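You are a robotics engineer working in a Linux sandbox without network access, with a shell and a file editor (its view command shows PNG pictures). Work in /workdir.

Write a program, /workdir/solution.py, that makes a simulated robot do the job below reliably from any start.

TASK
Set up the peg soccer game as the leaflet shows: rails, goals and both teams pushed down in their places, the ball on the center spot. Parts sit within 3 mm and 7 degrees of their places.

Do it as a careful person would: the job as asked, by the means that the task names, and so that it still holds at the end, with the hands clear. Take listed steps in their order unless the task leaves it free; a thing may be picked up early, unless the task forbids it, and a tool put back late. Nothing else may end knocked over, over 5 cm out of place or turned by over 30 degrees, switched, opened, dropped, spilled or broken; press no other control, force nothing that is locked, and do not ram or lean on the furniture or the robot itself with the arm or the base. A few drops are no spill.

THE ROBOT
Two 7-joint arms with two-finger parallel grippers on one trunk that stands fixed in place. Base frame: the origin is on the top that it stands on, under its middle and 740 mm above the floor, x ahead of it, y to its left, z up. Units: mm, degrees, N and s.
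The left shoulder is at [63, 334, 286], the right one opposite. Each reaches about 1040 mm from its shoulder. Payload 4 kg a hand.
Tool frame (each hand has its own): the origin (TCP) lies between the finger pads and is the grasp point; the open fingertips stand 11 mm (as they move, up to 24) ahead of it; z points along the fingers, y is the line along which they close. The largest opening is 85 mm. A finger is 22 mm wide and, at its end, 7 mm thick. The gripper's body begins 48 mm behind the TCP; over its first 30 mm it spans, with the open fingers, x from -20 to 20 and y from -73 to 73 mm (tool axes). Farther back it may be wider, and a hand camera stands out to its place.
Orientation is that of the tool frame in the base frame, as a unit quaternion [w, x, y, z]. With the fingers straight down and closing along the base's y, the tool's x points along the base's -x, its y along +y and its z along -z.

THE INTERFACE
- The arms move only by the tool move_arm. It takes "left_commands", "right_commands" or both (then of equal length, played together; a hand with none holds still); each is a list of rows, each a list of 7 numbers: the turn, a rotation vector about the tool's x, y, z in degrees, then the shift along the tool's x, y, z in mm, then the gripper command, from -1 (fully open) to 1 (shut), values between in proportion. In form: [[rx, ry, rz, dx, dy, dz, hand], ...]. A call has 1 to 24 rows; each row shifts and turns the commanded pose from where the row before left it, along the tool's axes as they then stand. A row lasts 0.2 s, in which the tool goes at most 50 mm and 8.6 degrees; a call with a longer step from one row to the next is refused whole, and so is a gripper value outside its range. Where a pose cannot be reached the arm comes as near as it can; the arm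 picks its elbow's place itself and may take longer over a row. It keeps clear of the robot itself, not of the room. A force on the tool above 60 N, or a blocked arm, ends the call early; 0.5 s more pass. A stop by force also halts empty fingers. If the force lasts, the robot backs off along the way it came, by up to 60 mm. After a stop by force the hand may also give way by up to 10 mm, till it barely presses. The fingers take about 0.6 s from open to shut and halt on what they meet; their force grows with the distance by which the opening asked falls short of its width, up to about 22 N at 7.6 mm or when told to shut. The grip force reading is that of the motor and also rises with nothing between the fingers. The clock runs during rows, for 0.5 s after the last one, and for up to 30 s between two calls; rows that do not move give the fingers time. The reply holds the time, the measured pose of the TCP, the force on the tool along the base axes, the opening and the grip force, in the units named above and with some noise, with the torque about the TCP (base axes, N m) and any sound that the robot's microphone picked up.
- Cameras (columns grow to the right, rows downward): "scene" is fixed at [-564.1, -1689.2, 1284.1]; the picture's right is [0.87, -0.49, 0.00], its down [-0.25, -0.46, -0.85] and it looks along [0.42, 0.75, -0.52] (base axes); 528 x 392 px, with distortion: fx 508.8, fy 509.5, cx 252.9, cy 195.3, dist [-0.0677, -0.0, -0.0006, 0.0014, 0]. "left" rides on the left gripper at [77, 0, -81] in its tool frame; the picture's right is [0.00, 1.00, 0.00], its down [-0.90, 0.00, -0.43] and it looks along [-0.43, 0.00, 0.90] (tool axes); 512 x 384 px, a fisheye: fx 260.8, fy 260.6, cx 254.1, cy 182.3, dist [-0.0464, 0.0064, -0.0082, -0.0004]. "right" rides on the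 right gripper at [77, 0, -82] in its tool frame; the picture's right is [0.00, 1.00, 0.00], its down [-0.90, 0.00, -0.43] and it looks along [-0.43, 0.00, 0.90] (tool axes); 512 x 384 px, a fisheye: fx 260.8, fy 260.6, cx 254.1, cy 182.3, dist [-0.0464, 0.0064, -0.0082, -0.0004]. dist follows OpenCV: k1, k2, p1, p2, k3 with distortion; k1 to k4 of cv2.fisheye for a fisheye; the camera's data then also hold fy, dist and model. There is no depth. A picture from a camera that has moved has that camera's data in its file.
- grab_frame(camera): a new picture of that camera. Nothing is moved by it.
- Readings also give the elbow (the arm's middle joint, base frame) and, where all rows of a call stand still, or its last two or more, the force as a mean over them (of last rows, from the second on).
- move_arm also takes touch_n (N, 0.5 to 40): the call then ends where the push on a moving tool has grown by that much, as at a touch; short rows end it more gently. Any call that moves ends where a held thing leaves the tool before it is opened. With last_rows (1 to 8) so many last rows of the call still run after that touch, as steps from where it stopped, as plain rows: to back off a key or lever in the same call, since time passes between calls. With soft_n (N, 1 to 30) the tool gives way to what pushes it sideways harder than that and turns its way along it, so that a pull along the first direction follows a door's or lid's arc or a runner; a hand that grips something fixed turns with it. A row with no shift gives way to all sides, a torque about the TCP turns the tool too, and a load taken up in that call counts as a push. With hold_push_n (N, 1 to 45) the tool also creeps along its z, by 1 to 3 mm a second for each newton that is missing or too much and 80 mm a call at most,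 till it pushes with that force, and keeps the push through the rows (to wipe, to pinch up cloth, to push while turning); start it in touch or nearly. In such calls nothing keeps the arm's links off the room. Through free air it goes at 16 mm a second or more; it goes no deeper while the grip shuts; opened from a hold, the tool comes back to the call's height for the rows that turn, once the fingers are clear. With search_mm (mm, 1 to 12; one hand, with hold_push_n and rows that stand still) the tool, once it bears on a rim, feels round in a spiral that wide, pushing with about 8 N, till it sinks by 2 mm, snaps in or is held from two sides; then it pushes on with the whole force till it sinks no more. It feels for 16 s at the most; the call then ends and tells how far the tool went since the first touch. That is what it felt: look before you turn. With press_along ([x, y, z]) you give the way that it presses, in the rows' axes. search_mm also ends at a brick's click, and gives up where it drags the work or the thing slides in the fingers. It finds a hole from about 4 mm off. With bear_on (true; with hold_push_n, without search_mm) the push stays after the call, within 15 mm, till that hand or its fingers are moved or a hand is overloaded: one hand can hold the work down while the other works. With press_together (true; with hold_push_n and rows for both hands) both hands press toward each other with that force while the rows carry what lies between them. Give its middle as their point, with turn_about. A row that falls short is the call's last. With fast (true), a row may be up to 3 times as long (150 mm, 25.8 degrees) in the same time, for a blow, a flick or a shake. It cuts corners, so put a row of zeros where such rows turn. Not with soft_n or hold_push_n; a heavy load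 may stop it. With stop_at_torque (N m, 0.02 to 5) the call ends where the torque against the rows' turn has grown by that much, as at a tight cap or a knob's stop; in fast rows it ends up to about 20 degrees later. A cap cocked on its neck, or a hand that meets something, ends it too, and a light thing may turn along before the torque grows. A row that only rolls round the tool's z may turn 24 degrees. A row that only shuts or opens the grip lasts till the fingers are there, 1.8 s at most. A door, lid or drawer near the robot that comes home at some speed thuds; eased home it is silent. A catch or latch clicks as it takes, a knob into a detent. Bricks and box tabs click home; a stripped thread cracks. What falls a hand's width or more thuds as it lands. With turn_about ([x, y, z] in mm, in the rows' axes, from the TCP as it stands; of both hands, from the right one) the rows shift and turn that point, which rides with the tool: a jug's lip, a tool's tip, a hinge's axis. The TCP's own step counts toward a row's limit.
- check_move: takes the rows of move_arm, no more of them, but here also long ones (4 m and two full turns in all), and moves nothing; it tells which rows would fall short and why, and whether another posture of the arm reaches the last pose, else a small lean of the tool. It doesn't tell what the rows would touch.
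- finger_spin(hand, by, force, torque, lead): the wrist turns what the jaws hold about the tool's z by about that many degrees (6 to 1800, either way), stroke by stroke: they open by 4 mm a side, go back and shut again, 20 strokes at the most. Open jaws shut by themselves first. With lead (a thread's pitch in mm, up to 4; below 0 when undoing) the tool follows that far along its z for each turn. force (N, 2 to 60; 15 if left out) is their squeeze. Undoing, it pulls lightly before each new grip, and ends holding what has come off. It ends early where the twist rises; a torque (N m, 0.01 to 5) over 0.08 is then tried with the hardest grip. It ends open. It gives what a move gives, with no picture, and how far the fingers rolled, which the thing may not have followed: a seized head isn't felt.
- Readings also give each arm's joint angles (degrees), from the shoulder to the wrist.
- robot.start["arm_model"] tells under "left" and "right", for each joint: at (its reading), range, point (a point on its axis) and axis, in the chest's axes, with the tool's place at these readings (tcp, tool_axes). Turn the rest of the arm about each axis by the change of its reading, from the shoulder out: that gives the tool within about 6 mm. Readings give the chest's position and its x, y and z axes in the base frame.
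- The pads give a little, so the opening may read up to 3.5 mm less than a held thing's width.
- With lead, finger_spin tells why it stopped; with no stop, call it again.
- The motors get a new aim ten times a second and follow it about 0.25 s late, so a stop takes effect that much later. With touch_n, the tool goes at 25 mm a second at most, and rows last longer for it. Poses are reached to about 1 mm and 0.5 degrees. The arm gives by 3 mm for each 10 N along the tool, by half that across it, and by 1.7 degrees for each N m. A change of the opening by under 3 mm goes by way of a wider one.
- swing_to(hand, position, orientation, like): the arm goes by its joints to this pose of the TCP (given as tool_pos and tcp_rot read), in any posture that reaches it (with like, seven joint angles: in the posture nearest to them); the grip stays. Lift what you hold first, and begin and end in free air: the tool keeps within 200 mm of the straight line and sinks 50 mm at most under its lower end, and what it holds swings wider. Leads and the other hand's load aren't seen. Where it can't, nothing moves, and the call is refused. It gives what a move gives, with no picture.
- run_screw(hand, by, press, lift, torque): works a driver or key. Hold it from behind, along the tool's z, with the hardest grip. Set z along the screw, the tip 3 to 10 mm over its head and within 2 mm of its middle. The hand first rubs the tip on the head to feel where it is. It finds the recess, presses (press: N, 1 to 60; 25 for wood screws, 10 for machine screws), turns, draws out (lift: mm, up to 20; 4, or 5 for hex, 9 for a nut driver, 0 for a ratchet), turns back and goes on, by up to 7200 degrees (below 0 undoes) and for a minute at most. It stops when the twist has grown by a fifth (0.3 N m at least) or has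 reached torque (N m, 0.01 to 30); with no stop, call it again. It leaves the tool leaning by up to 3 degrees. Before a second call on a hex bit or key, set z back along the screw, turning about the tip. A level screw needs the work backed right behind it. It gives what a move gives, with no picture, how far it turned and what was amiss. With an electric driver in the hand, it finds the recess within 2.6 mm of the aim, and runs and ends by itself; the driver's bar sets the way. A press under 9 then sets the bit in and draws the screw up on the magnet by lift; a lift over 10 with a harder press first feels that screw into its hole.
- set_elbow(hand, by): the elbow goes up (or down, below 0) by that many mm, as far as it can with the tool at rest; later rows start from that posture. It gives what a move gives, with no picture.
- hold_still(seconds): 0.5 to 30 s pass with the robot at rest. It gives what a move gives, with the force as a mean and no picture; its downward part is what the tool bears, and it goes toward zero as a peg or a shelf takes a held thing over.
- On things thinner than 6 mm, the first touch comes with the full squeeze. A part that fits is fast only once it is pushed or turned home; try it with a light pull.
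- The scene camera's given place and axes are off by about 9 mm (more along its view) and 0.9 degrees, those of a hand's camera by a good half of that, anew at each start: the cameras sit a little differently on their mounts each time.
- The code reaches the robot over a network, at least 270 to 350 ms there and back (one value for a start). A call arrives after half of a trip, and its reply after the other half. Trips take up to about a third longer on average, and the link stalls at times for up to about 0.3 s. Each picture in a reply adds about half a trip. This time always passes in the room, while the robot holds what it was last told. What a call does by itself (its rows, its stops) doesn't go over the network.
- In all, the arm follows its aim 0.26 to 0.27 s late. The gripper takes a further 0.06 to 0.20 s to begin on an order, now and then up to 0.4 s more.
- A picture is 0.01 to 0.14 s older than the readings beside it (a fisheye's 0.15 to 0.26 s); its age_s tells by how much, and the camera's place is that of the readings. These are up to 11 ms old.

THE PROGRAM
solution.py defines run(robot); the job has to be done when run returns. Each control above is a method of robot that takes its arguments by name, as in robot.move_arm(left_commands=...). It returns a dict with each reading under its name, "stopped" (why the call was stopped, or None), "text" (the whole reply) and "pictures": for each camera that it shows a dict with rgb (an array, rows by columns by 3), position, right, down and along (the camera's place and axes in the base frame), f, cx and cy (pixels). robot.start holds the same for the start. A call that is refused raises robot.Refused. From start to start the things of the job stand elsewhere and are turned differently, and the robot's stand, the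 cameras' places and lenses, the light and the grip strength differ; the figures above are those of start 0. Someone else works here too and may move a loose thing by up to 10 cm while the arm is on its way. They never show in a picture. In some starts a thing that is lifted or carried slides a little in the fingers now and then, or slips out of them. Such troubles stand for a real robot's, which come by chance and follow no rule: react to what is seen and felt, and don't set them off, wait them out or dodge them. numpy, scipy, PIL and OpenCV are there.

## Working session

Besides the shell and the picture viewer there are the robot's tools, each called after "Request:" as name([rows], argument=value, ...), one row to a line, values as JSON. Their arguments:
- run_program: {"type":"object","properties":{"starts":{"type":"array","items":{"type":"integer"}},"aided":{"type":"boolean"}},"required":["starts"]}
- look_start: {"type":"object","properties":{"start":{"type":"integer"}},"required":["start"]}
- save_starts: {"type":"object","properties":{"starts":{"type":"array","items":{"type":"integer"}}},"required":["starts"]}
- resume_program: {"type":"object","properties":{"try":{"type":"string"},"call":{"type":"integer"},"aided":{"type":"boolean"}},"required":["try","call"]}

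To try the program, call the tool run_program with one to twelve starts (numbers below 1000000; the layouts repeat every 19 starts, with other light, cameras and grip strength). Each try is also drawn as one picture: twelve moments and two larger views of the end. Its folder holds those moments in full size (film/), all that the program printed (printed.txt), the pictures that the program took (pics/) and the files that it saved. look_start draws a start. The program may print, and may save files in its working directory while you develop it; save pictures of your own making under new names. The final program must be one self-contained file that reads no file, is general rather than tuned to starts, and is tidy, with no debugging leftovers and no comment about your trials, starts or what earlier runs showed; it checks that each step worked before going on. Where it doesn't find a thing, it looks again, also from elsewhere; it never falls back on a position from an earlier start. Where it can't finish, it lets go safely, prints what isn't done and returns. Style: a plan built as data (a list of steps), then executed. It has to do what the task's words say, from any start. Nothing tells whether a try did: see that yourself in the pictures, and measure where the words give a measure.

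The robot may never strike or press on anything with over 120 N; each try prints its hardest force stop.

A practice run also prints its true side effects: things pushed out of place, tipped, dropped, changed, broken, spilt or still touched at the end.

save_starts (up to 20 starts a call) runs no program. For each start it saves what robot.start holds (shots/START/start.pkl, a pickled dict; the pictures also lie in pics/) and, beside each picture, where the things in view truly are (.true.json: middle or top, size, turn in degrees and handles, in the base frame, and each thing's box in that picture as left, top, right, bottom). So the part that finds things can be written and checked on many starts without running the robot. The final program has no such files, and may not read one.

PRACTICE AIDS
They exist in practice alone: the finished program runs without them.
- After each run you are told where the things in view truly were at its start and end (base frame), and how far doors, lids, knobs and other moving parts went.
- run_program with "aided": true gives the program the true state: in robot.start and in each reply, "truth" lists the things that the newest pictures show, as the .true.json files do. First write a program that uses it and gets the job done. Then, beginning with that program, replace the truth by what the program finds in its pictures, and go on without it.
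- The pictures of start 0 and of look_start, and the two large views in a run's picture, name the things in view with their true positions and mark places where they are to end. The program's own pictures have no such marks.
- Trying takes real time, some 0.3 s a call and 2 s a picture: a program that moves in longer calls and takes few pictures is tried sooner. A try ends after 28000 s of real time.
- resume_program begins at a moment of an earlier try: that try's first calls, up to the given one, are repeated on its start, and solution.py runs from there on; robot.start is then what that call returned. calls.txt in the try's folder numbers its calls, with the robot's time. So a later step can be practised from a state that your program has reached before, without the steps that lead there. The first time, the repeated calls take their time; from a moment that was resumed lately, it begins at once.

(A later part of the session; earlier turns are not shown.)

```bash
cd /workdir; cat src/d_arm.py src/e_room.py
```

```text
# ---------------------------------------------------------------- an arm

ROW_SHIFT, ROW_TURN, ROWS_PER_CALL = 45.0, 8.3, 24
ROLL_LIMIT = 163.0
SAFE_HEIGHT = 335.0
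LOW_THINGS = block((-2000, 2000), (-2000, 2000), (0, 58))


class Arm:
    """One arm: its readings, its commanded pose (aim), its camera, and the part it holds (in the tool frame).

    origin is the pose from which that part was taken; unsure means that the way it is held has yet to be measured."""

    def __init__(self, robot, name):
        self.robot, self.name = robot, name
        model = robot.start["arm_model"][name]
        self.base = np.array(model["point"][0][:2])
        self.shoulder = np.array([*self.base, robot.start["chest position"][2]])
        self.roll_sign = -np.sign(np.dot(model["axis"][6], model["tool_axes"][2]))
        self.note(robot.start)
        self.aim, self.doubt = self.pose, np.full(2, 2.0)
        self.command = -1.0
        self.gains = white_balance(robot.start["pictures"][name]["rgb"])
        self.mount = CAMERA_MOUNT
        self.held, self.held_width, self.origin, self.unsure = None, 0.0, None, False

    def note(self, reply):
        w, x, y, z = reply[self.name + "_tcp_rot"]
        self.pose = frame(reply[self.name + "_tool_pos"], Rotation.from_quat([x, y, z, w]).as_matrix())
        self.opening = reply[self.name + "_gripper_width"]
        self.force = np.array(reply.get(self.name + "_mean force", reply[self.name + "_force"]))
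        self.torque = np.array(reply[self.name + "_ft_torque"])
        self.joints = np.array(reply[self.name + "_joint angles"])
        self.elbow = np.array(reply[self.name + "_elbow"])

    def blocks(self):
        """The room that the arm takes, as the other arm has to see it."""
        wrist = carry(self.pose, (0, 0, -HAND_LENGTH))
        hand = hand_blocks(self.opening) + (self.held.blocks() if self.held else [])
        return [rod(self.shoulder, self.elbow, 55), rod(self.elbow, wrist, 50), *(item.at(self.pose) for item in hand)]

    def beads(self):
        beads = hand_beads(round(self.opening))
        return np.vstack([beads, self.held.beads()]) if self.held else beads

    def wrist_of(self, poses):
        return poses[..., :3, 3] - HAND_LENGTH * poses[..., :3, 2] - self.shoulder

    def roll_of(self, poses):
        """The hand's roll from the middle of the last joint's range."""
        across, along = poses[..., :3, 0], poses[..., :3, 2]
        upright = across[..., :2] + along[..., :2] * across[..., 2:] / (1.001 - along[..., 2:])
        return wrap(bearing(upright) - bearing(self.wrist_of(poses)))

    def roll(self):
        """The hand's present roll, which the joints show to be more than half a turn at times."""
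        by_joints = self.roll_sign * (self.joints[6] + self.joints[4] * np.cos(np.radians(self.joints[5])))
        return by_joints + wrap(self.roll_of(self.aim) - by_joints)

    def strain(self, poses):
        """0 for an easy pose, rising to 1 at the edge of the arm's reach; more beyond it."""
        poses = np.asarray(poses)
        wrist = self.wrist_of(poses)
        length, out = norm(wrist), norm(wrist[:, :2])
        cosine = (FOREARM ** 2 + length ** 2 - UPPER_ARM ** 2) / (2 * FOREARM * length)
        slope = np.arctan2(wrist[:, 2], out) - np.arccos(np.clip(cosine, -1, 1))
        forearm = np.c_[unit(wrist[:, :2]) * np.cos(slope)[:, None], np.sin(slope)]
        bend = angle_between(forearm, poses[:, :3, 2])
        return np.max([0 * out, (length - 620) / 95, (330 - length) / 72, (260 - out) / 80, (bend - 90) / 20], 0)

    def effort(self, poses):
        """A cost for taking the hand to each pose; infinite where it cannot be held."""
        roll = self.roll_of(poses)
        strain = np.maximum(self.strain(poses), (np.abs(roll) - ROLL_LIMIT + 35) / 35)
        cost = 2 * strain ** 2 + np.abs(roll - self.roll()) / 300
        return np.where((strain < 1) & (poses[:, 2, 2] < -0.45), cost, np.inf)

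    def rows_through(self, poses, shift_per_row=np.inf, turn_per_row=np.inf):
        path = [self.aim]
        for goal in poses:
            start, step = path[-1], inverse(path[-1]) @ goal
            count = int(max(norm(step[:3, 3]) / shift_per_row, norm(turn_of(step)) / turn_per_row)) + 1
            path += [blend(start, goal, (k + 1) / count) for k in range(count)]
        steps = [inverse(a) @ b for a, b in zip(path, path[1:])]
        return path, [[*map(float, turn_of(s)), *map(float, s[:3, 3]), self.command] for s in steps]

    def can_follow(self, poses):
        if len(poses) > ROWS_PER_CALL:
            poses = [poses[k] for k in np.linspace(0, len(poses) - 4, ROWS_PER_CALL - 3).round().astype(int)] + poses[-3:]
        try:
            reply = self.robot.check_move(**{self.name + "_commands": self.rows_through(poses)[1]})
        except self.robot.Refused:
            return False
        return "fall short" not in reply["text"]

    def move(self, poses, pace=ROW_SHIFT, rest=0, touch=None):
        """Goes through the poses. Gives the reason if the robot stopped early, else None."""
        path, rows = self.rows_through(poses, pace, min(ROW_TURN, 1 + pace / 2))
        path += path[-1:] * rest
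        rows += [[0.0] * 6 + [self.command]] * rest
        options = {} if touch is None else {"touch_n": float(touch)}
        size = int(np.ceil(len(rows) / np.ceil(len(rows) / ROWS_PER_CALL)))
        for first in range(0, len(rows), size):
            try:
                reply = self.robot.move_arm(**{self.name + "_commands": rows[first:first + size]}, **options)
            except self.robot.Refused as refusal:
                return str(refusal)
            self.note(reply)
            stopped = self.track_aim(path[first:first + size + 1], reply)
            if self.held and self.opening < self.held_width - 4.5:
                kind, self.held = self.held.kind, None
                points = np.array(path)[:first + size + 1, :3, 3]
                earlier = points[max(norm(points - self.pose[:3, 3]).argmin() - 4, 0)]
                self.fingers(self.held_width + 16)
                raise Lost(kind, earlier)
            if stopped:
                return stopped
        return None

    def track_aim(self, path, reply):
        """Keeps the estimate of the commanded pose, about which the real one wanders a little."""
        if reply["stopped"] and "row's line" in reply["stopped"]:
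            fine = [blend(a, b, share) for a, b in zip(path, path[1:]) for share in np.linspace(0, 1, 11)]
            self.aim = min(fine, key=lambda pose: norm(pose[:3, 3] - self.pose[:3, 3]))
            return reply["stopped"]
        length = norm(path[-1][:3, 3] - path[0][:3, 3])
        error = inverse(path[-1]) @ self.pose
        if reply["stopped"] or norm(error[:3, 3]) > 12 + length / 50 or norm(turn_of(error)) > 3:
            self.aim, self.doubt = self.pose, np.ones(2)
            return reply["stopped"] or "it fell short"
        self.aim = path[-1]
        if norm(self.force) < 2.5 and not np.allclose(path[0], path[-1]):
            noise = 0.6 if norm(path[-1][:3, 3] - path[max(len(path) - 6, 0)][:3, 3]) < 25 else 3.0
            self.doubt = self.doubt + (0.02 + (length / 130) ** 2, 0.02)
            gains = self.doubt / (self.doubt + noise)
            self.aim = self.aim @ shift(*(gains[0] * error[:3, 3])) @ turn(*(gains[1] * turn_of(error)))
            self.doubt = self.doubt * (1 - gains)
        return None

    def go(self, poses, pace=ROW_SHIFT, rest=0, touch=None):
        stopped = self.move(poses, pace, rest, touch)
        if stopped:
            raise Trouble(f"the {self.name} arm did not arrive: {stopped}")

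    def set_opening(self, opening):
        self.command = float(np.clip(1 - 2 * opening / FULL_OPENING, -1, 1))

    def fingers(self, opening):
        self.set_opening(opening)
        self.move([self.aim], rest=1)

    def lift(self, height, pace=15.0):
        self.go([shift(z=height) @ self.aim], pace, rest=2)

    def back_off(self, distance):
        self.go([backed_off(self.aim, distance)], 15, rest=2)

    def picture(self):
        picture = self.robot.grab_frame(camera=self.name)["pictures"][self.name]
        return View(picture, self.gains, self.pose, self.mount, self.opening, self.name)

    def crossing(self, goal, height, bow):
        """Poses from here to the goal that pass at the given height, with the wrist circling the base.

        bow pulls the middle of the way toward the base (or pushes it out), in mm."""
        start = self.aim
        heading, lean = zip(heading_and_lean(start), heading_and_lean(goal))
        wrist = self.wrist_of(np.array([start, goal]))
        out, around = norm(wrist[:, :2]), bearing(wrist)
        roll = self.roll() + wrap(heading[0] - around[0] - self.roll()), wrap(heading[1] - around[1])
        levels = max(height, start[2, 3]), max(height, goal[2, 3])
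        length = max(np.hypot(out[1] - out[0], out.max() * np.radians(around[1] - around[0])), 2 * abs(bow))
        twist = np.hypot(roll[1] - roll[0] + around[1] - around[0], norm(lean[1] - lean[0]))
        count = int(max(np.hypot(length, levels[1] - levels[0]) / (ROW_SHIFT - 8), twist / (ROW_TURN - 0.5))) + 1
        poses = []
        for share in np.linspace(0, 1, count + 1):
            def between(pair):
                return pair[0] + share * (pair[1] - pair[0])

            pose = hand_pose((0, 0, 0), between(around) + between(roll), between(lean))
            radius = between(out) - bow * np.sin(np.pi * share)
            pose[:3, 3] = self.shoulder + carry(turn(z=between(around)), (radius, 0, 0)) + HAND_LENGTH * pose[:3, 2]
            pose[2, 3] = between(levels)
            poses.append(pose)
        return poses + [goal]

    def route(self, goal, then, blocks):
        """The lowest clear way to the goal from which the hand can go on through then; None if there is none."""
        beads = self.beads()
        least = min(3.0, gaps([self.aim, goal], beads, blocks).min() - 1)
        ways = product((14, 5), (100, 125, 150, 190, 250, SAFE_HEIGHT, 390), (0, 50, 110, -60))
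        lowest = min(self.aim[2, 3], goal[2, 3])
        for wanted, height, bow in sorted(ways, key=lambda way: max(way[1], lowest) + abs(way[2]) - 30 * way[0]):
            poses = self.crossing(goal, height, bow)
            if gaps(poses[:-1], beads, blocks + [LOW_THINGS]).min() < wanted:
                continue
            dense = np.array(self.rows_through(poses, 16)[0])
            if (self.strain(dense).max() < max(1.15, self.strain([self.aim])[0] + 0.05)
                    and gaps(dense, beads, blocks).min() >= least):
                if self.can_follow([*poses, *then]):
                    return poses
                if not self.can_follow([*self.crossing(goal, SAFE_HEIGHT, 0), *then]):
                    break
        return None

    def step_out(self, blocks):
        """If the hand is not free to rise, takes it sideways to where it is; tells whether it has moved."""
        beads, home = self.beads(), bearing(self.base - self.aim[:2, 3])
        least = min(3.0, gaps([self.aim], beads, blocks)[0] - 1)
        for length, angle in [(0, 0), *product((50, 100, 150), (0, 45, -45, 90, -90, 135, -135))]:
            aside = shift(*carry(turn(z=home + angle), (length, 0, 0))) @ self.aim
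            way = [aside, shift(z=max(SAFE_HEIGHT - aside[2, 3], 0)) @ aside]
            if gaps(self.rows_through(way, 12)[0], beads, blocks).min() >= least and self.can_follow(way):
                if length:
                    self.go([aside], 20, rest=1)
                return length > 0
        return False


# ---------------------------------------------------------------- what is known about the table

UNSEEN_LEAFLET = [block((0, 330), (-290, 290), (-200, 0)).at(shift(-30) @ SHEET)]
OTHER_KIT = [block((-350, 500), (beyond, 2000), (0, top)) for beyond, top in ((84, 25), (110, 90), (220, 275))]


class Room:
    """The boards, the leaflet and the parts, as last seen."""

    def __init__(self, bases):
        self.fixtures = MAST + [rod((*base, 0), (*base, 290), 48) for base in bases]
        self.pitch = Board("pitch", board_shape(100, 150, PITCH_TOP), PITCH_MARKS, PITCH_SLOTS)
        self.rack = Board("rack", board_shape(120, 64.8, BOARD_TOP), RACK_MARKS, RACK_SLOTS)
        self.stand = Board("team stand", board_shape(150, 45, BOARD_TOP), STAND_MARKS, STAND_SLOTS)
        self.leaflet = None
        self.parts = []

    def boards(self):
        return [board.block() for board in (self.pitch, self.rack, self.stand) if board.pose is not None]

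    def blocks(self, without=()):
        """Everything that stands on the table, with wide margins for what has not been seen yet."""
        blocks = self.fixtures + self.boards()
        blocks += [item for part in self.parts if part not in without for item in part.blocks()]
        if self.pitch.pose is None:
            return blocks + [block((0, 2000), (-2000, 2000), (0, 280))]
        pitch = frame(self.pitch.pose[:3, 3])
        leaflet = pitch @ shift(165) if self.leaflet is None else self.leaflet
        blocks += [item.at(leaflet) for item in (UNSEEN_LEAFLET if self.leaflet is None else LEAFLET_BLOCKS) + WALL_BLOCKS]
        rack = pitch @ shift(y=250) if self.rack.pose is None else frame(self.rack.pose[:3, 3])
        return blocks + [item.at(rack) for item in OTHER_KIT]

    def loose(self, kind):
        return [part for part in self.parts if part.kind is kind and not part.placed]

    def lacks(self, kind):
        return sum(part.kind is kind for part in self.parts) < kind.count

    def move_board(self, board, pose):
        for part in self.parts:
            if part.board is board:
                part.pose = pose @ inverse(board.pose) @ part.pose
        board.pose = pose

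    def fit_board(self, board, views, start, freedom, blocks=()):
        inside = [part for part in self.parts if part.board is board]
        if board is self.pitch:
            blocks = [*blocks, *(item for part in self.parts for item in part.blocks())]
            match = partial(match_pitch, blocks=blocks)
        else:
            pieces = [(carry(inverse(board.pose) @ part.pose, points), colours)
                      for part in inside for points, colours in part.kind.shape.pieces]
            others = [item for part in self.parts if part not in inside for item in part.blocks()]
            match = Shape(board.shape.pieces + pieces, []).matcher([*blocks, *others])
        fit = refine(match, views, start, freedom)
        trace("board", board.name, fit.pose[:2, 3], bearing(fit.pose[:3, 0]), fit.share, fit.hits)
        return fit

    def update_board(self, board, views, blocks=(), freedom=(sliding, (2, 2, 1.5))):
        """Fits the board's pose to the views, searching for it if it has been moved; tells whether that worked."""
        fit = self.fit_board(board, views, board.pose, freedom, blocks)
        if fit.share < 0.65:
            yaws = bearing(board.pose[:3, 0]) + np.arange(-45, 46, 3)
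            start = search(views, board.marks, board.pose[:2, 3], 140, yaws, 3.0)[1]
            moved = self.fit_board(board, views, start, ON_TABLE, blocks)
            if moved.share > max(fit.share + 0.1, 0.55) and moved.hits > fit.hits:
                fit = moved
        if fit.share < 0.45 or fit.hits < 40:
            return False
        self.move_board(board, fit.pose)
        return True

    def update_boards(self, views, point):
        """Brings the poses of the boards near the point up to date."""
        for board in (self.pitch, self.rack, self.stand):
            if board.block().distance(point) < 80:
                self.update_board(board, views)

    def find_rack(self, views):
        self.parts = [part for part in self.parts if part.board is not self.rack]
        score, self.rack.pose = search(views, RACK_MARKS + LONG_RAIL_MARKS, self.pitch.pose[:2, 3], 420, range(0, 360, 4))
        self.parts += [Part(kind, self.rack.pose @ place, self.rack) for kind in RACK_SLOTS for place in RACK_SLOTS[kind]]
        return score > 0.5 and self.update_board(self.rack, views_of(views, self.rack.pose[:3, 3]), (), ON_TABLE)

    def find_stand(self, views):
        self.parts = [part for part in self.parts if part.board is not self.stand]
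        score, self.stand.pose = search(views, STAND_MARKS, self.pitch.pose[:2, 3], 420, range(0, 180, 4))
        if score < 0.5 or not self.update_board(self.stand, views_of(views, self.stand.pose[:3, 3]), (), ON_TABLE):
            return False
        for place in STAND_SLOTS[GOAL]:
            goal = Part(GOAL, self.stand.pose @ place, self.stand)
            fit = refine(GOAL_SHAPE.matcher(self.boards()), views_of(views, goal.middle), goal.pose,
                         (sliding, (1, 1, 1)), (3, 2.5))
            if fit.share > 0.42:
                self.parts.append(goal)
        return len(self.loose(GOAL)) == GOAL.count

    def find_small_parts(self, views, centre, reach):
        """Replaces what is known of the loose players and the ball near the centre by what the views show."""
        self.parts = [part for part in self.parts if part.placed or not part.kind.round
                      or np.abs(part.middle[:2] - centre[:2]).max() > reach - 10 or not views_of(views, part.middle)]
        for part in find_small_parts(views, centre, reach, self.boards(), self.blocks()):
            trace("found", part.kind.name, part.middle, angle_between(part.pose[:3, 2], UP), part.support)
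            self.parts.append(part)
        for kind in SMALL_PARTS:
            ranked = sorted((part for part in self.parts if part.kind is kind), key=lambda part: -part.support)
            surplus = ranked[kind.count:]
            self.parts = [part for part in self.parts if part not in surplus or part.support > 0.65]

    def lines(self):
        """Thin blocks along the boards' edges and the rack's long slots, which could pass for a rail's edges."""
        lines = [block((-100, 100), (y - 3, y + 3), (BOARD_TOP, BOARD_TOP)).at(self.rack.pose) for y in (-51, -17)]
        for item, way, z in product(self.boards(), ((1, 0), (-1, 0), (0, 1), (0, -1)), (-1, 1)):
            side = np.array([*way, z])
            lines.append(Block(item.pose @ shift(*side * item.half), item.half * (side == 0)))
        return lines

    def find_fallen(self, kind, views, start, reach):
        """Finds a rail or a goal within reach of a pose; it may also have dropped into one of its slots."""
        point = carry(start, kind.shape.middle)
        self.update_boards(views, point)
        slots = [Part(kind, board.pose @ place, None if board is self.pitch else board)
                 for board in (self.pitch, self.rack, self.stand) for place in board.slots.get(kind, ())]
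        slots = [slot for slot in slots if norm(slot.middle - point) < reach + 40
                 and not any(part.stands_at(slot.pose) for part in self.parts)]
        known = [item for part in self.parts for item in part.blocks()] + self.fixtures + self.lines()
        views = [view.without(known) for view in views]
        starts = [start, *search_fallen(kind, views, point, reach, self.boards())]
        fit = fit_fallen(kind, views, starts, self.boards(), [slot.pose for slot in slots])
        trace("fallen", kind.name, carry(fit.pose, kind.shape.middle), fit.pose[:3, 0], fit.pose[:3, 2], fit.share, fit.hits)
        part = Part(kind, fit.pose)
        part = next((slot for slot in slots if part.stands_at(slot.pose)), part)
        part.support = fit.share
        return part

    def on_table(self, point):
        """Whether the point is well inside the table's edges."""
        return point[0] > 100 and point[1] > self.pitch.pose[1, 3] - 340

    def free_spots(self):
        """Upright poses on the table round the pitch, well away from everything and from the table's edge."""
        spots = [self.pitch.pose @ shift(x, y) for x in range(-230, 231, 23) for y in range(-335, 141, 25)]
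        points = np.array([spot[:3, 3] + 12 * UP for spot in spots])
        room = np.min([item.distance(points) for item in self.blocks()], 0)
        merit = np.minimum(room, 70) - norm(points - self.pitch.pose[:3, 3]) / 10
        chosen = []
        for k in np.argsort(-merit):
            if room[k] > 35 and all(norm(points[k] - points[other]) > 45 for other in chosen):
                chosen.append(k)
        return [spots[k] for k in chosen[:14]]
```

```bash
cd /workdir; cat src/f_cell.py
```

```text
# ---------------------------------------------------------------- moving about and looking

SURVEY_SPOTS = [(0, 255), (-210, 60), (-200, -240), (-20, -300), (190, -310)]
FURTHER_SPOTS = [(120, 0), (-130, -120), (130, -190), (-150, 190), (280, -280), (-130, -340), (-270, -130), (170, 240)]


class Cell:
    """Both arms in the room."""

    def __init__(self, robot):
        self.robot = robot
        self.arms = [Arm(robot, "left"), Arm(robot, "right")]
        self.room = Room([arm.base for arm in self.arms])
        self.active = None

    def other(self, arm):
        return self.arms[1 - self.arms.index(arm)]

    def free_arms(self):
        return [arm for arm in self.arms if not arm.held]

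    def obstacles(self, arm, without=()):
        """What the arm has to avoid once the other one has made way, which it does unless it holds a part."""
        other = self.other(arm)
        busy = other.blocks() if other.held else [rod(other.shoulder, other.shoulder + 450 * UP, 60)]
        return [TABLE] + self.room.blocks(without) + busy

    def travel(self, arm, goal, rest=3, then=()):
        """Takes the hand to the goal, if it can go on from there through then."""
        other = self.other(arm)
        if self.active is not arm and not other.held:
            self.active = other
            self.park(other)
        self.active = arm
        blocks = [TABLE] + self.room.blocks() + other.blocks()
        poses = arm.route(goal, then, blocks) or (arm.step_out(blocks) and arm.route(goal, then, blocks))
        if not poses:
            raise NoWay(f"the {arm.name} hand finds no clear way")
        if poses[-2][2, 3] > goal[2, 3] + 5:
            arm.go(poses[:-1], rest=1)
            arm.go([goal], 20, rest=rest)
        else:
            arm.go(poses, rest=rest)

    def park(self, arm):
        heading = np.sign(arm.base[1]) * 58
        spot = carry(flat(*arm.base, heading), (370, 0, SAFE_HEIGHT))
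        if norm(arm.aim[:3, 3] - spot) > 30:
            self.travel(arm, hand_pose(spot, heading + np.clip(arm.roll(), -90, 90)), rest=0)

    def first_reachable(self, choices, purpose):
        """Goes to the cheapest choice (cost, arm, pose, further poses, ...) that can be reached; gives it."""
        tried = []
        for choice in sorted(choices, key=lambda choice: choice[0]):
            _, arm, pose, then = choice[:4]
            if any(arm is a and norm(turn_of(inverse(p) @ pose)) < 18 for a, p in tried):
                continue
            try:
                self.travel(arm, pose, then=then)
                return choice
            except NoWay:
                trace("no way", arm.name, pose[:3, 3], heading_and_lean(pose))
                tried.append((arm, pose))
                if len(tried) == 12:
                    break
        raise NoWay(f"no hand can get there {purpose}")

    def look(self, point, distance, heading=None, tilt=0.0, arms=None):
        """Takes a picture of the point, as nearly from the given side and as steeply as the arms can."""
        poses, costs = [], []
        for turned, tilted, scale in product(range(0, 360, 15), (0, -15, 15, 30), (1, 1.3, 1.7)):
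            pose = hand_pose((0, 0, 0), turned + (heading or 0)) @ turn(y=-tilt - tilted)
            pose[:3, 3] = point - carry(pose @ CAMERA_MOUNT, distance * scale * unit((0, -0.16, 1)))
            poses.append(pose)
            costs.append(abs(tilted) / 20 + 3 * (scale - 1) + (heading is not None) * abs(wrap(turned)) / 35)
        poses, choices = np.array(poses), []
        for arm in arms or self.free_arms():
            total = costs + arm.effort(poses) + (arm is not self.active) * 1.0
            able = np.isfinite(total)
            clear = gaps(poses[able], arm.beads(), self.obstacles(arm) + [LOW_THINGS]) > 20
            choices += [(cost, arm, pose, ()) for cost, pose in zip(total[able][clear], poses[able][clear])]
        return self.first_reachable(choices, "to look")[1].picture()

    def look_round(self, point, distance, count=2, tilt=0.0):
        """Pictures of the point from different sides."""
        views = [self.look(point, distance, None, tilt)]
        for angle in (100, -100, 180)[:count - 1]:
            with suppress(NoWay):
                views.append(self.look(point, distance, bearing(views[0].eye - point) + angle, tilt))
        return views

    def find_pitch(self):
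        """Finds the pitch roughly, in the first pictures or else in further ones."""
        pictures = self.robot.start["pictures"]
        views = [View(pictures["scene"], white_balance(pictures["scene"]["rgb"]))]
        views += [View(pictures[arm.name], arm.gains, arm.pose) for arm in self.arms]
        for arm in self.arms:
            arm.go([shift(z=max(0, SAFE_HEIGHT - arm.aim[2, 3])) @ arm.aim])
        for y in (0, -350, 350, None):
            score, pose = search(views, PITCH_MARKS, (400, 0), 600, range(0, 360, 10), 8.0)
            if score > 0.2:
                self.room.pitch.pose = pose
                return
            if y is not None:
                views = [self.look(np.array([340, y, 0]), 450, 180)]
        raise Trouble("the pitch is not to be found")

    def calibrate(self, arm):
        """Finds where the arm's camera sits, and with it where the pitch is; gives the views."""
        pitch = self.room.pitch
        views = [self.look(carry(pitch.pose, (20, 0, 0)), 390, 180, 0, [arm])]
        score, pose = search(views, PITCH_MARKS, pitch.pose[:2, 3], 150, range(0, 360, 3), 3.0)
        if score < 0.6:
            raise Trouble(f"the {arm.name} camera does not show the pitch")
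        arm.mount, pitch.pose, _ = calibrate(views, arm.mount, pose)
        centre = carry(pitch.pose, (0, 0, PITCH_TOP))
        around, side = bearing(centre[:2] - arm.base), np.sign(arm.roll())
        for roll, tilt in ((120, 22), (20, -12), (-70, 15), (-130, -8)):
            views.append(self.look(centre, 230, around + side * roll, tilt, [arm]))
            arm.mount, pitch.pose, share = calibrate(views, arm.mount, pitch.pose)
        trace("calibrated", arm.name, pitch.pose[:2, 3], bearing(pitch.pose[:3, 0]), share)
        if share < 0.6:
            raise Trouble(f"the {arm.name} camera's views of the pitch do not agree")
        return views

    def read_leaflet(self, views):
        for distance, heading in ((210, 180), (170, 150), (260, 210)):
            fit = find_leaflet(views, self.room.pitch.pose)
            trace("leaflet", fit.pose[:2, 3], bearing(fit.pose[:3, 0]), fit.share)
            found = fit.share > 0.5
            self.room.leaflet = fit.pose if found else None
            point = carry(fit.pose, on_diagram(0, 0)) if found else self.room.pitch.pose[:3, 3] + (190, 0, 40)
            views.append(self.look(point, distance if found else distance + 120, heading))
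            line_up = found and read_line_up(views[-1:], fit.pose)
            if line_up:
                return line_up
        raise Trouble("the leaflet cannot be read")

    def look_at_spots(self, spots, distance):
        views = []
        for spot in spots:
            with suppress(NoWay):
                views.append(self.look(carry(self.room.pitch.pose, (*spot, 0)), distance))
        return views

    def survey(self):
        """Finds everything; gives the line-up that the leaflet shows."""
        room = self.room
        self.find_pitch()
        far, near = sorted(self.arms, key=lambda arm: -norm(arm.aim[:2, 3] - room.pitch.pose[:2, 3]))
        views = persist(self.calibrate, near) + persist(self.calibrate, far)
        line_up = self.read_leaflet(views)
        for spots, distance in ((SURVEY_SPOTS, 300), (FURTHER_SPOTS, 240)):
            views += self.look_at_spots(spots, distance)
            boards = room.find_rack(views) & room.find_stand(views)
            room.find_small_parts(views, carry(room.pitch.pose, (0, -80, 0)), 420)
            if boards and not any(map(room.lacks, SMALL_PARTS)):
                break
        if not boards:
            raise Trouble("the rails and goals are not to be found")
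        return line_up

    def find_again(self, point, reach=150):
        """Looks afresh at the small parts round a point."""
        point = np.array([point[0], point[1], 10.0])
        self.room.find_small_parts(self.look_round(point, 1.4 * reach + 60, 3), point, reach)

    def find_fallen(self, kind, point, reach=160):
        """Looks for a rail or a goal near the point; tells whether it is there."""
        point = np.array([point[0], point[1], 20.0])
        views = self.look_round(point, 1.2 * reach + 90, 4, 10)
        part = self.room.find_fallen(kind, views, shift(*point), reach)
        if part.support > 0.35:
            nearer = self.look_round(part.middle, 150 + 0.3 * kind.shape.size[0], 4, 15)
            part = self.room.find_fallen(kind, nearer, part.pose, 40)
            views += nearer
        if part.support < 0.58:
            return False
        self.room.parts.append(part)
        self.room.find_small_parts(views, part.middle, reach)
        return True

    def find_anywhere(self, kind):
        """Looks all over the table for parts of this kind."""
        pitch = self.room.pitch.pose
        if kind.round:
            views = self.look_at_spots([(0, 0)] + SURVEY_SPOTS + FURTHER_SPOTS, 280)
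            self.room.find_small_parts(views, carry(pitch, (0, -80, 0)), 440)
        else:
            any(self.find_fallen(kind, carry(pitch, (x, y, 0))) for x, y in ((0, 0), (0, 230), (-200, 50), (0, -230)))

    def check_board(self, board, view, blocks=()):
        """Brings a board's pose up to date, from further off if need be; tells whether it is where it was."""
        before = board.pose
        if self.room.update_board(board, [view], blocks):
            return norm(board.pose[:2, 3] - before[:2, 3]) < 6
        if not self.room.update_board(board, self.look_round(board.pose[:3, 3], 330)):
            raise Trouble(f"the {board.name} is not to be found")
        return False


def persist(action, *arguments, tries=2):
    """Does something, and again if it did not work."""
    for left in reversed(range(tries)):
        try:
            return action(*arguments)
        except Trouble as trouble:
            trace("trouble:", trouble)
            if not left:
                raise
```

```bash
cd /workdir; cat src/g_handle.py
```

```text
# ---------------------------------------------------------------- handling parts

ABOVE_PART, ABOVE_PLACE = 48.0, 12.0


def between_pads(grip, pose):
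    """What becomes of a part's pose in the tool frame when the pads close on it in about this grip."""
    across = grip.pose[1, :3]
    point = carry(inverse(pose), PAD_POINT)
    contact = carry(pose, point - across * carry(grip.pose, point)[1])
    return shift(contact[0], 0, contact[2]) @ swing(pose[:3, :3] @ across, (0, 1, 0)) @ shift(*-contact) @ pose


def slid(pose, x):
    """A held part's pose after shifts and turns about the middle of the pads, along the tool's axes."""
    return about(PAD_POINT)(np.eye(4), x) @ pose


class Guesses:
    """Where a part's place may truly be, as shifts and turns from where it was seen; tries narrow them down."""

    def __init__(self, kind):
        random = np.random.default_rng(0)
        spread = (0.7, 0.45, 0.25) if not kind.round else (0.7, 0.7, 0.0)
        self.kind = kind
        self.samples = random.normal(size=(1500, 3)) * spread * random.choice((1, 1, 2.5), (1500, 1))
        self.samples[0] = 0
        self.weights = np.ones(len(self.samples))

    def chance(self, offset):
        error = self.samples - offset
        across = np.abs(error[:, 1]) + max(self.kind.feet) * np.radians(np.abs(error[:, 2]))
        return 1 / (1 + np.hypot(error[:, 0] / self.kind.play[0], across / self.kind.play[1]) ** 6)

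    def rule_out(self, offset):
        self.weights *= 1 - 0.9 * self.chance(offset)

    def best(self):
        if self.weights.min() == 1:
            return self.samples[0]
        return max(self.samples[:400], key=lambda offset: self.weights @ self.chance(offset))


class Handler(Cell):
    """Picks parts up and puts them down."""

    def ways_to_hold(self, arm, tools, blocks, width, opening):
        """(cost, tool pose) for each of the tool poses at which the hand has room to come down and to grip."""
        costs = arm.effort(tools)
        tools, costs = tools[np.isfinite(costs)], costs[np.isfinite(costs)]
        beads, floors = hand_beads(round(opening)), [TABLE] + self.room.boards()
        others = [item for item in blocks if not any(np.array_equal(item.pose, floor.pose) for floor in floors)]
        room = np.minimum(gaps(tools, beads, floors, 9.0) + 3, gaps(tools, beads, others, 12.0))
        room = np.minimum(room, gaps(tools, hand_beads(round(width)), floors, 9.0) + 4)
        tools, costs, room = tools[room > 3.5], costs[room > 3.5], room[room > 3.5]
        for height in (16, 32, ABOVE_PART):
            room = np.minimum(room, gaps(backed_off(tools, height), beads, blocks, 12.0))
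        costs = costs + 40 / np.maximum(room, 0.1) ** 2
        return sorted(zip(costs[room > 3.5], tools[room > 3.5]), key=lambda way: way[0])

    def ways_to_put(self, arm, held, width, targets, blocks):
        """(cost, tool pose) for the ways to put a part that is held like this down at one of the targets."""
        tools = np.array([pose @ spin for pose in targets for spin in held.kind.spins]) @ inverse(held.pose)
        return self.ways_to_hold(arm, tools, blocks, width, width + 10)

    def grasps(self, part, targets=None, most=np.inf):
        """The ways to take a part; with targets, so that it can be put down at one of them."""
        kind, choices = part.kind, []
        pose = part.pose
        if kind.round and not part.upright:
            pose = pose @ turn(z=bearing(UP @ pose[:3, :3]))
        poses = np.array([pose @ spin for spin in kind.spins] + [pose @ turn(z=90), pose @ turn(z=-90)] * kind.round)
        for arm in self.free_arms():
            blocks = self.obstacles(arm, [part])
            for grip in sorted(kind.grips, key=lambda grip: grip.cost):
                if grip.cost > most or sum(choice[0] < grip.cost + 0.5 for choice in choices if choice[1] is arm) > 12:
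                    break
                takes = self.ways_to_hold(arm, poses @ inverse(grip.pose), blocks, grip.width, grip.opening)
                puts = [(0, None)]
                if takes and targets:
                    puts = self.ways_to_put(arm, Part(kind, grip.pose), grip.width, targets, blocks)
                if puts:
                    cost = grip.cost + puts[0][0] + (arm is not self.active) * 0.6
                    choices += [(cost + more, arm, backed_off(tool, ABOVE_PART), [tool], grip) for more, tool in takes]
        return [choice for choice in choices if choice[0] < most]

    def refit(self, part, view):
        """Measures a resting part again from near by; tells whether it is still there, as far as the view shows."""
        if part.board is not None:
            return self.check_board(part.board, view)
        match = part.kind.shape.matcher(self.room.blocks([part]))
        if match(view, part.pose, 2.5).tried < 22:
            return True
        fit = refine(match, [view], part.pose, (sliding, (5, 5, 5) if part.kind.round else (0.4, 0.4, 0.3)))
        trace("refit", part.kind.name, fit.pose[:3, 3], fit.pose[:3, 3] - part.pose[:3, 3], fit.share, fit.hits)
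        if fit.share < 0.4:
            return False
        part.pose = fit.pose
        return True

    def grip(self, arm, kind, grip, pose):
        """Shuts the fingers on a part at this pose; opens them and backs off if it is not there."""
        arm.fingers(0)
        trace("closed", arm.opening, arm.force, (inverse(pose @ inverse(grip.pose)) @ arm.pose)[:3, 3])
        if abs(arm.opening - grip.width + 1) > 3:
            arm.fingers(grip.opening)
            arm.back_off(ABOVE_PART)
            raise Moved(f"the fingers did not close on the {kind.name}")
        arm.held, arm.held_width = Part(kind, between_pads(grip, inverse(arm.pose) @ pose)), grip.width

    def pick(self, part, choices):
        """Takes the part by one of the choices, looking at it on the way down; gives the arm."""
        kind = part.kind
        _, arm, _, (tool,), grip = self.first_reachable(choices, f"to take the {kind.name}")
        trace("pick", kind.name, arm.name, tool[:3, 3], heading_and_lean(tool), grip.cost, grip.width)
        part.pose = tool @ grip.pose
        arm.fingers(grip.opening)
        if not self.refit(part, arm.picture()):
            raise Moved(f"the {kind.name} is not where it was")
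        tool = part.pose @ inverse(grip.pose)
        arm.go([backed_off(tool, ABOVE_PART)], 10, rest=1)
        if arm.move([tool], 5, rest=2, touch=5):
            arm.back_off(ABOVE_PART)
            raise Moved(f"the fingers met something beside the {kind.name}")
        if part.board is None:
            if not self.refit(part, arm.picture()):
                arm.back_off(ABOVE_PART)
                raise Moved(f"the {kind.name} is not between the fingers")
            arm.go([part.pose @ inverse(grip.pose)], 10, rest=1)
        self.grip(arm, kind, grip, part.pose)
        self.room.parts.remove(part)
        arm.origin, arm.unsure = part.pose, kind in RAILS
        for height, pace in ((14, 4), (ABOVE_PART, 15)):
            arm.go([shift(z=height) @ arm.aim], pace, rest=3)
            if arm.force[2] < -1.3:
                arm.move([part.pose @ inverse(arm.held.pose)], 3, touch=6)
                self.let_go(arm)
                self.room.parts.append(part)
                raise Moved(f"something heavier came up with the {kind.name}")
        return arm

    def hand_overs(self, giver, target):
        """The ways to pass the held part on: (cost, giver, its pose, (), the other hand's grip and its pose to that)."""
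        held, taker = giver.held, self.other(giver)
        hand = hand_blocks(giver.held_width + 16)
        blocks = [TABLE, LOW_THINGS] + self.room.blocks()
        pairs = []
        for grip, spin in product(held.kind.grips, held.kind.spins):
            relative = held.pose @ spin @ inverse(grip.pose)
            coming = [relative @ shift(z=-back) for back in (0, 20, 45)]
            room = gaps(coming, hand_beads(round(grip.width + 24)), hand, 25.0).min()
            if room > 8 and relative[2, 2] > -0.55:
                fits = self.ways_to_put(taker, Part(held.kind, grip.pose), grip.width, [target], self.room.blocks())
                pairs.append((grip.cost + 40 / room + (fits[0][0] if fits else 20), grip, relative))
        choices = []
        for cost, grip, relative in sorted(pairs, key=lambda pair: pair[0])[:6]:
            level = swing(relative[:3, 2] + UP, -UP)
            apart = bearing(level[:3, :3] @ (UP - relative[:3, 2]))
            across = bearing(taker.base - giver.base)
            poses = np.array([shift(*spot, 0) @ shift(z=z) @ turn(z=across - apart + yaw) @ level
                              for spot in self.meeting_spots() for z in (130, 180) for yaw in range(-60, 61, 20)])
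            costs = cost + giver.effort(poses) + taker.effort(poses @ relative) + poses[:, 2, 3] / 60
            room = np.minimum(gaps(poses, giver.beads(), blocks), gaps(poses @ relative, hand_beads(30), blocks))
            choices += [(total, giver, pose, (), grip, relative)
                        for total, pose, clear in zip(costs, poses, room > 15) if clear and np.isfinite(total)]
        return choices

    def meeting_spots(self):
        """Where the hands may meet: over the pitch, or nearer to the middle between the arms."""
        x, y = self.room.pitch.pose[:2, 3]
        return [(x - 25, y), (x - 25, y / 2), (x - 25, 0), (x + 25, y / 2)]

    def hand_over(self, giver, target):
        """Passes the held rail or goal to the other hand, if possible in a grip that suits the target; gives that hand."""
        held, taker = giver.held, self.other(giver)
        choices = self.hand_overs(giver, target)
        for _ in range(5):
            choice = self.first_reachable(choices, f"to pass the {held.kind.name} on")
            grip, relative = choice[4:]
            try:
                self.travel(taker, giver.pose @ relative @ shift(z=-45), then=[giver.pose @ relative])
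                break
            except NoWay:
                trace("taker has no way", heading_and_lean(giver.pose), heading_and_lean(giver.pose @ relative))
                choices = [other for other in choices if norm(turn_of(inverse(other[2]) @ choice[2])) > 10
                           or norm(other[2][:3, 3] - choice[2][:3, 3]) > 60]
        else:
            raise NoWay(f"the hands cannot meet to pass the {held.kind.name} on")
        trace("hand over", giver.name, giver.pose[:3, 3], heading_and_lean(giver.pose), grip.cost, grip.width)
        taker.fingers(min(grip.width + 24, FULL_OPENING))
        views = [arm.picture().seen_from(giver.pose) for arm in (giver, taker)]
        fit = self.fit_held(giver, views, (5, 1, 5, 6, 6, 2), relative @ grip.pose)
        trace("  seen", fit.share, fit.hits, (inverse(relative @ grip.pose) @ fit.pose)[:3, 3], turn_of(inverse(relative @ grip.pose) @ fit.pose))
        if fit.share < 0.5:
            self.show(giver)
            raise Trouble(f"the {held.kind.name} was not held as it was thought to be")
        pose = giver.pose @ fit.pose
        tool = pose @ inverse(grip.pose)
        taker.go([tool @ shift(z=-45)], 10, rest=1)
        if taker.move([tool], 5, rest=2, touch=4):
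            taker.go([taker.aim @ shift(z=-45)], 10)
            raise Trouble(f"the fingers met the {held.kind.name} too early")
        self.grip(taker, held.kind, grip, pose)
        taker.origin, taker.unsure, giver.held = giver.origin, True, None
        giver.fingers(giver.held_width + 16)
        giver.go([giver.aim @ shift(z=-60)], 10, rest=1)
        self.active = giver
        taker.fingers(0)
        return taker

    def finger_on(self, point, force, way=np.eye(4), without=()):
        """Presses on the point with shut fingers, which have room to go on along the way; gives the arm."""
        tilts = np.repeat((0, -20, 20, -35, 35), 12)
        tools = np.array([hand_pose(point, 30 * k) @ turn(y=tilt) @ shift(z=-fingertip(0) - abs(tilt) / 5)
                          for k, tilt in enumerate(tilts)])
        choices = []
        for arm in self.free_arms():
            costs = arm.effort(tools) + arm.effort(way @ tools) + np.abs(tilts) / 10
            moves = [shift(z=2) @ blend(np.eye(4), way, share) for share in np.linspace(0, 1, 9)]
            moves += [shift(z=z) @ end for z in (20, ABOVE_PART) for end in (np.eye(4), way)]
            room = np.min([gaps(move @ tools, hand_beads(0), self.obstacles(arm, without), 12.0) for move in moves], 0)
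            choices += [(cost + 40 / clear ** 2, arm, shift(z=ABOVE_PART) @ tool, [tool, way @ tool])
                        for cost, clear, tool in zip(costs, room, tools) if clear > 3 and np.isfinite(cost)]
        _, arm, _, (tool, _) = self.first_reachable(choices, "to touch the part")
        arm.fingers(0)
        arm.move([shift(z=14) @ tool], 5, touch=force)
        arm.move([shift(z=-10) @ tool], 1.2, touch=force)
        trace("finger on", arm.name, (arm.pose[:3, 3] - tool[:3, 3]), arm.force)
        return arm

    def push_home(self, part):
        """Pushes on the top of a rail, a goal or a player in its place, and harder if it is felt to stand too high."""
        with suppress(NoWay):
            for force in () if part.kind is BALL else (8, 16):
                arm = self.finger_on(carry(part.pose, (0, 0, part.kind.shape.size[2])), force, without=[part])
                gap = gaps([arm.pose], arm.beads(), part.blocks())[0]
                trace("pressed", gap)
                arm.lift(ABOVE_PART)
                if gap < 1.5:
                    break

    def drag(self, part):
        """Slides a fallen part with a fingertip to where it can be gripped; gives it as it should then lie, or None."""
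        beads, blocks = part.beads() + (0, 0, 2.5, 0), self.room.blocks([part])
        least = min(gaps([np.eye(4)], beads, blocks)[0], 1.0) - 0.8
        along = bearing(part.pose[:3, 2 if part.kind.round else 0])
        for length, angle in product((25, 50, 80, 120), (0, 180, 90, -90, 45, -45, 135, -135, 8, -8, 172, -172)):
            step = carry(turn(z=along + angle), (length, 0, 0))
            if gaps([shift(*share * step) for share in np.linspace(0, 1, 12)], beads, blocks).min() < least:
                continue
            there = Part(part.kind, shift(*step) @ part.pose)
            self.room.parts.remove(part)
            choices = self.room.on_table(there.middle) and self.grasps(there)
            self.room.parts.append(part)
            if choices:
                with suppress(NoWay):
                    arm = self.finger_on(part.core + part.kind.width / 2 * UP, 3, shift(*1.15 * step), [part])
                    trace("drag", part.kind.name, step)
                    arm.move([shift(z=-1.2) @ arm.aim, shift(*1.15 * step - 1.2 * UP) @ arm.aim], 4, rest=1)
                    trace("  dragged", arm.force)
                    arm.lift(ABOVE_PART)
                    return there
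        return None

    def fit_held(self, arm, views, sizes, start=None):
        """Fits the held part's pose to views that are given in the tool frame."""
        held = arm.held
        start = held.pose if start is None else start
        fingers = finger_blocks(arm.opening + 1)
        matchers = {True: held.kind.shape.matcher(held=True), False: held.kind.shape.matcher(fingers)}
        return refine(lambda view, *rest: matchers[view.camera == arm.name](view, *rest), views, start, (slid, sizes))

    def has_slid(self, arm, view):
        """Whether the hand's own picture disagrees with how the part is thought to lie in it."""
        held = arm.held
        fit = self.fit_held(arm, [view.seen_from(view.tool)], (0.3, 0.3, 0.3, 0.2, 0.5, 0.2))
        moved = norm(carry(fit.pose, held.kind.shape.points) - carry(held.pose, held.kind.shape.points)).max()
        trace("own view", fit.share, fit.hits, moved, (inverse(held.pose) @ fit.pose)[:3, 3])
        return fit.share < 0.6 or moved > 1.5

    def show(self, arm):
        """Holds the part before the other hand's camera and measures how it lies in the fingers."""
        held, other = arm.held, self.other(arm)
        angle = 45 if held.kind.round else 15
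        choices = []
        for (k, spot), middle, side in product(enumerate(self.meeting_spots()), (0, 180), (-1, 1)):
            poses = np.array([hand_pose((*spot, 165), middle + side * turned) for turned in (angle, -angle)])
            cost = arm.effort(poses) @ (1, 0.5) + k
            choices += [(cost, arm, poses[0], poses[1:])] * int(np.isfinite(cost))
        turned = self.first_reachable(choices, "to show the part")[3]
        views = [arm.picture().seen_from(arm.pose)]
        point = carry(arm.pose, held.middle)
        distance = max(190, 150 + 0.3 * held.kind.shape.size[0])
        views.append(self.look(point, distance, np.sign(other.base[1]) * 90, 35, [other]).seen_from(arm.pose))
        arm.go(turned, rest=3)
        views.append(other.picture().seen_from(arm.pose))
        loose = 6, 0.3, 6, 0.03, 10, 0.3
        fit = self.fit_held(arm, views, loose)
        if fit.share < 0.7:
            starts = [slid(held.pose, (x, 0, z, 0, tilt, 0)) for x, z, tilt in product((-7, 0, 7), (0, 7), (-16, -6, 6, 16))]
            fit = max([fit] + [self.fit_held(arm, views, loose, start) for start in starts], key=lambda f: f.share)
        if held.kind is END_RAIL:
            flipped = self.fit_held(arm, views, loose, about(held.kind.shape.middle)(fit.pose, (0, 0, 0, 180, 0, 0)))
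            if flipped.share > fit.share + 0.1 and flipped.hits > fit.hits:
                fit = flipped
        trace("shown", fit.share, fit.hits, (inverse(held.pose) @ fit.pose)[:3, 3], turn_of(inverse(held.pose) @ fit.pose))
        self.active = other
        self.park(other)
        if fit.share < 0.45:
            raise Trouble(f"it is not clear how the {held.kind.name} lies in the fingers")
        held.pose, arm.unsure = fit.pose, False

    def bring(self, arm, targets, height):
        """Carries the held part to this height over one of the targets; gives that target, suitably spun."""
        held = arm.held
        ways = self.ways_to_put(arm, held, arm.held_width, targets, self.obstacles(arm))
        choices = [(cost, arm, shift(z=height) @ tool, [tool]) for cost, tool in ways]
        return self.first_reachable(choices, f"to put the {held.kind.name} down")[3][0] @ held.pose

    def height_over(self, arm, target):
        """How high the held part's higher foot is over its place."""
        feet = [(x, 0, 0) for x in arm.held.kind.feet]
        return carry(inverse(target) @ arm.pose @ arm.held.pose, feet)[:, 2].max()

    def push_in(self, arm, target, tool):
        """Pushes the held part on down, giving way sideways, until it sinks no more; gives its height."""
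        height, stuck = self.height_over(arm, target), 0
        for _ in range(8):
            tool = shift(*np.clip(arm.force * (1, 1, 0) / 10, -0.7, 0.7)) @ tool
            arm.move([shift(z=height - 5 if stuck else min(height, 0) - 3) @ tool], 1.0, touch=8 if stuck else 5)
            before, height = height, self.height_over(arm, target)
            trace("  push", height, arm.force @ target[:3, :3], arm.torque @ target[:3, :3])
            stuck = stuck + 1 if before - height < 0.5 else 0
            if height < 1.5 or stuck > (arm.held.kind.from_rim(height) > 3.5):
                break
        return height

    def feel_in(self, arm, target, guesses, tries):
        """Lowers the part with light touches, at the likeliest spots in turn; tells whether it has gone in."""
        kind = arm.held.kind
        for _ in range(tries):
            tool = target @ flat(*guesses.best()) @ inverse(arm.held.pose)
            arm.go([shift(z=kind.depth + 3) @ tool], 5, rest=2)
            lag = np.clip((arm.pose[:3, 3] - arm.aim[:3, 3]) * (1, 1, 0), -1, 1)
            tool = shift(*-0.5 * lag) @ tool
            arm.move([shift(z=kind.depth + 2) @ tool, shift(z=-2.5) @ tool], 1.3, touch=4)
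            height = self.height_over(arm, target)
            reached = inverse(target) @ arm.pose @ arm.held.pose
            trace("touch", height, reached[:2, 3], bearing(reached[:3, 0]), arm.force @ target[:3, :3], arm.torque @ target[:3, :3])
            if height < kind.depth and kind.from_rim(height) > 1.5:
                height = self.push_in(arm, target, tool)
            if height < min(kind.rims) - 3.5:
                return True
            arm.go([shift(z=max(kind.depth + 3 - height, 0) + 1) @ arm.aim], 5)
            if height > kind.depth + 2:
                return False
            guesses.rule_out(np.array([*reached[:2, 3], bearing(reached[:3, 0])]))
        return False

    def let_go(self, arm):
        """Opens the fingers a little and rises; gives the part as it was left."""
        part = Part(arm.held.kind, arm.pose @ arm.held.pose)
        if arm.force[2] > 3:
            arm.go([shift(z=(arm.force[2] - 2) / 4) @ arm.aim], 1.5)
        arm.held = None
        arm.fingers(arm.held_width + 10)
        arm.go([shift(z=20) @ arm.aim], 6)
        arm.lift(ABOVE_PART - 10)
        return part

    def lower(self, arm, target):
        """Sets the held part down on what is under it."""
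        tool = target @ inverse(arm.held.pose)
        arm.go([shift(z=7) @ tool], 5, rest=2)
        arm.move([shift(z=-4) @ tool], 0.6, touch=1.5)
        trace("lowered", self.height_over(arm, target), arm.force)

    def set_down(self, arm, spots):
        """Puts the held part down on one of the spots."""
        target = self.bring(arm, spots, ABOVE_PLACE)
        if self.has_slid(arm, arm.picture()):
            with suppress(Trouble):
                self.show(arm)
            target = self.bring(arm, spots, ABOVE_PLACE)
        self.lower(arm, target)
        part = self.let_go(arm)
        part.pose = frame((*part.pose[:2, 3], target[2, 3]), target[:3, :3])
        part.set_aside = True
        self.room.parts.append(part)

    def put_back(self, arm):
        """Lowers the held part till it touches, where it came from or else on a free spot; gives it as it was left."""
        try:
            self.bring(arm, [arm.origin], 2 * ABOVE_PLACE)
        except NoWay:
            poses = np.array([hand_pose(spot[:3, 3] + 150 * UP, heading)
                              for spot in self.room.free_spots() for heading in range(0, 360, 90)])
            choices = [(cost, arm, pose, ()) for cost, pose in zip(arm.effort(poses), poses) if cost < np.inf]
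            self.first_reachable(choices, f"to put the {arm.held.kind.name} back")
        arm.move([shift(z=-arm.aim[2, 3]) @ arm.aim], 3, touch=3)
        return self.let_go(arm)

    def seat(self, arm, place):
        """Puts the held part into its place, which is given in the pitch's frame."""
        kind, pitch, shown = arm.held.kind, self.room.pitch, arm.unsure
        if shown:
            self.show(arm)
        guesses = Guesses(kind)
        for _ in range(6):
            spun = inverse(pitch.pose) @ self.bring(arm, [pitch.pose @ place], kind.depth + ABOVE_PLACE)
            view = arm.picture()
            if not self.check_board(pitch, view, [item.at(arm.pose) for item in arm.held.blocks()]):
                continue
            if self.has_slid(arm, view) and not shown:
                self.show(arm)
                shown = True
                continue
            if kind is BALL:
                return self.lower(arm, pitch.pose @ spun)
            if self.feel_in(arm, pitch.pose @ spun, guesses, 6):
                return
            arm.lift(ABOVE_PLACE)
            self.show(arm)
            shown, guesses = True, Guesses(kind)
        raise Trouble(f"the {kind.name} does not go into its place")
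```

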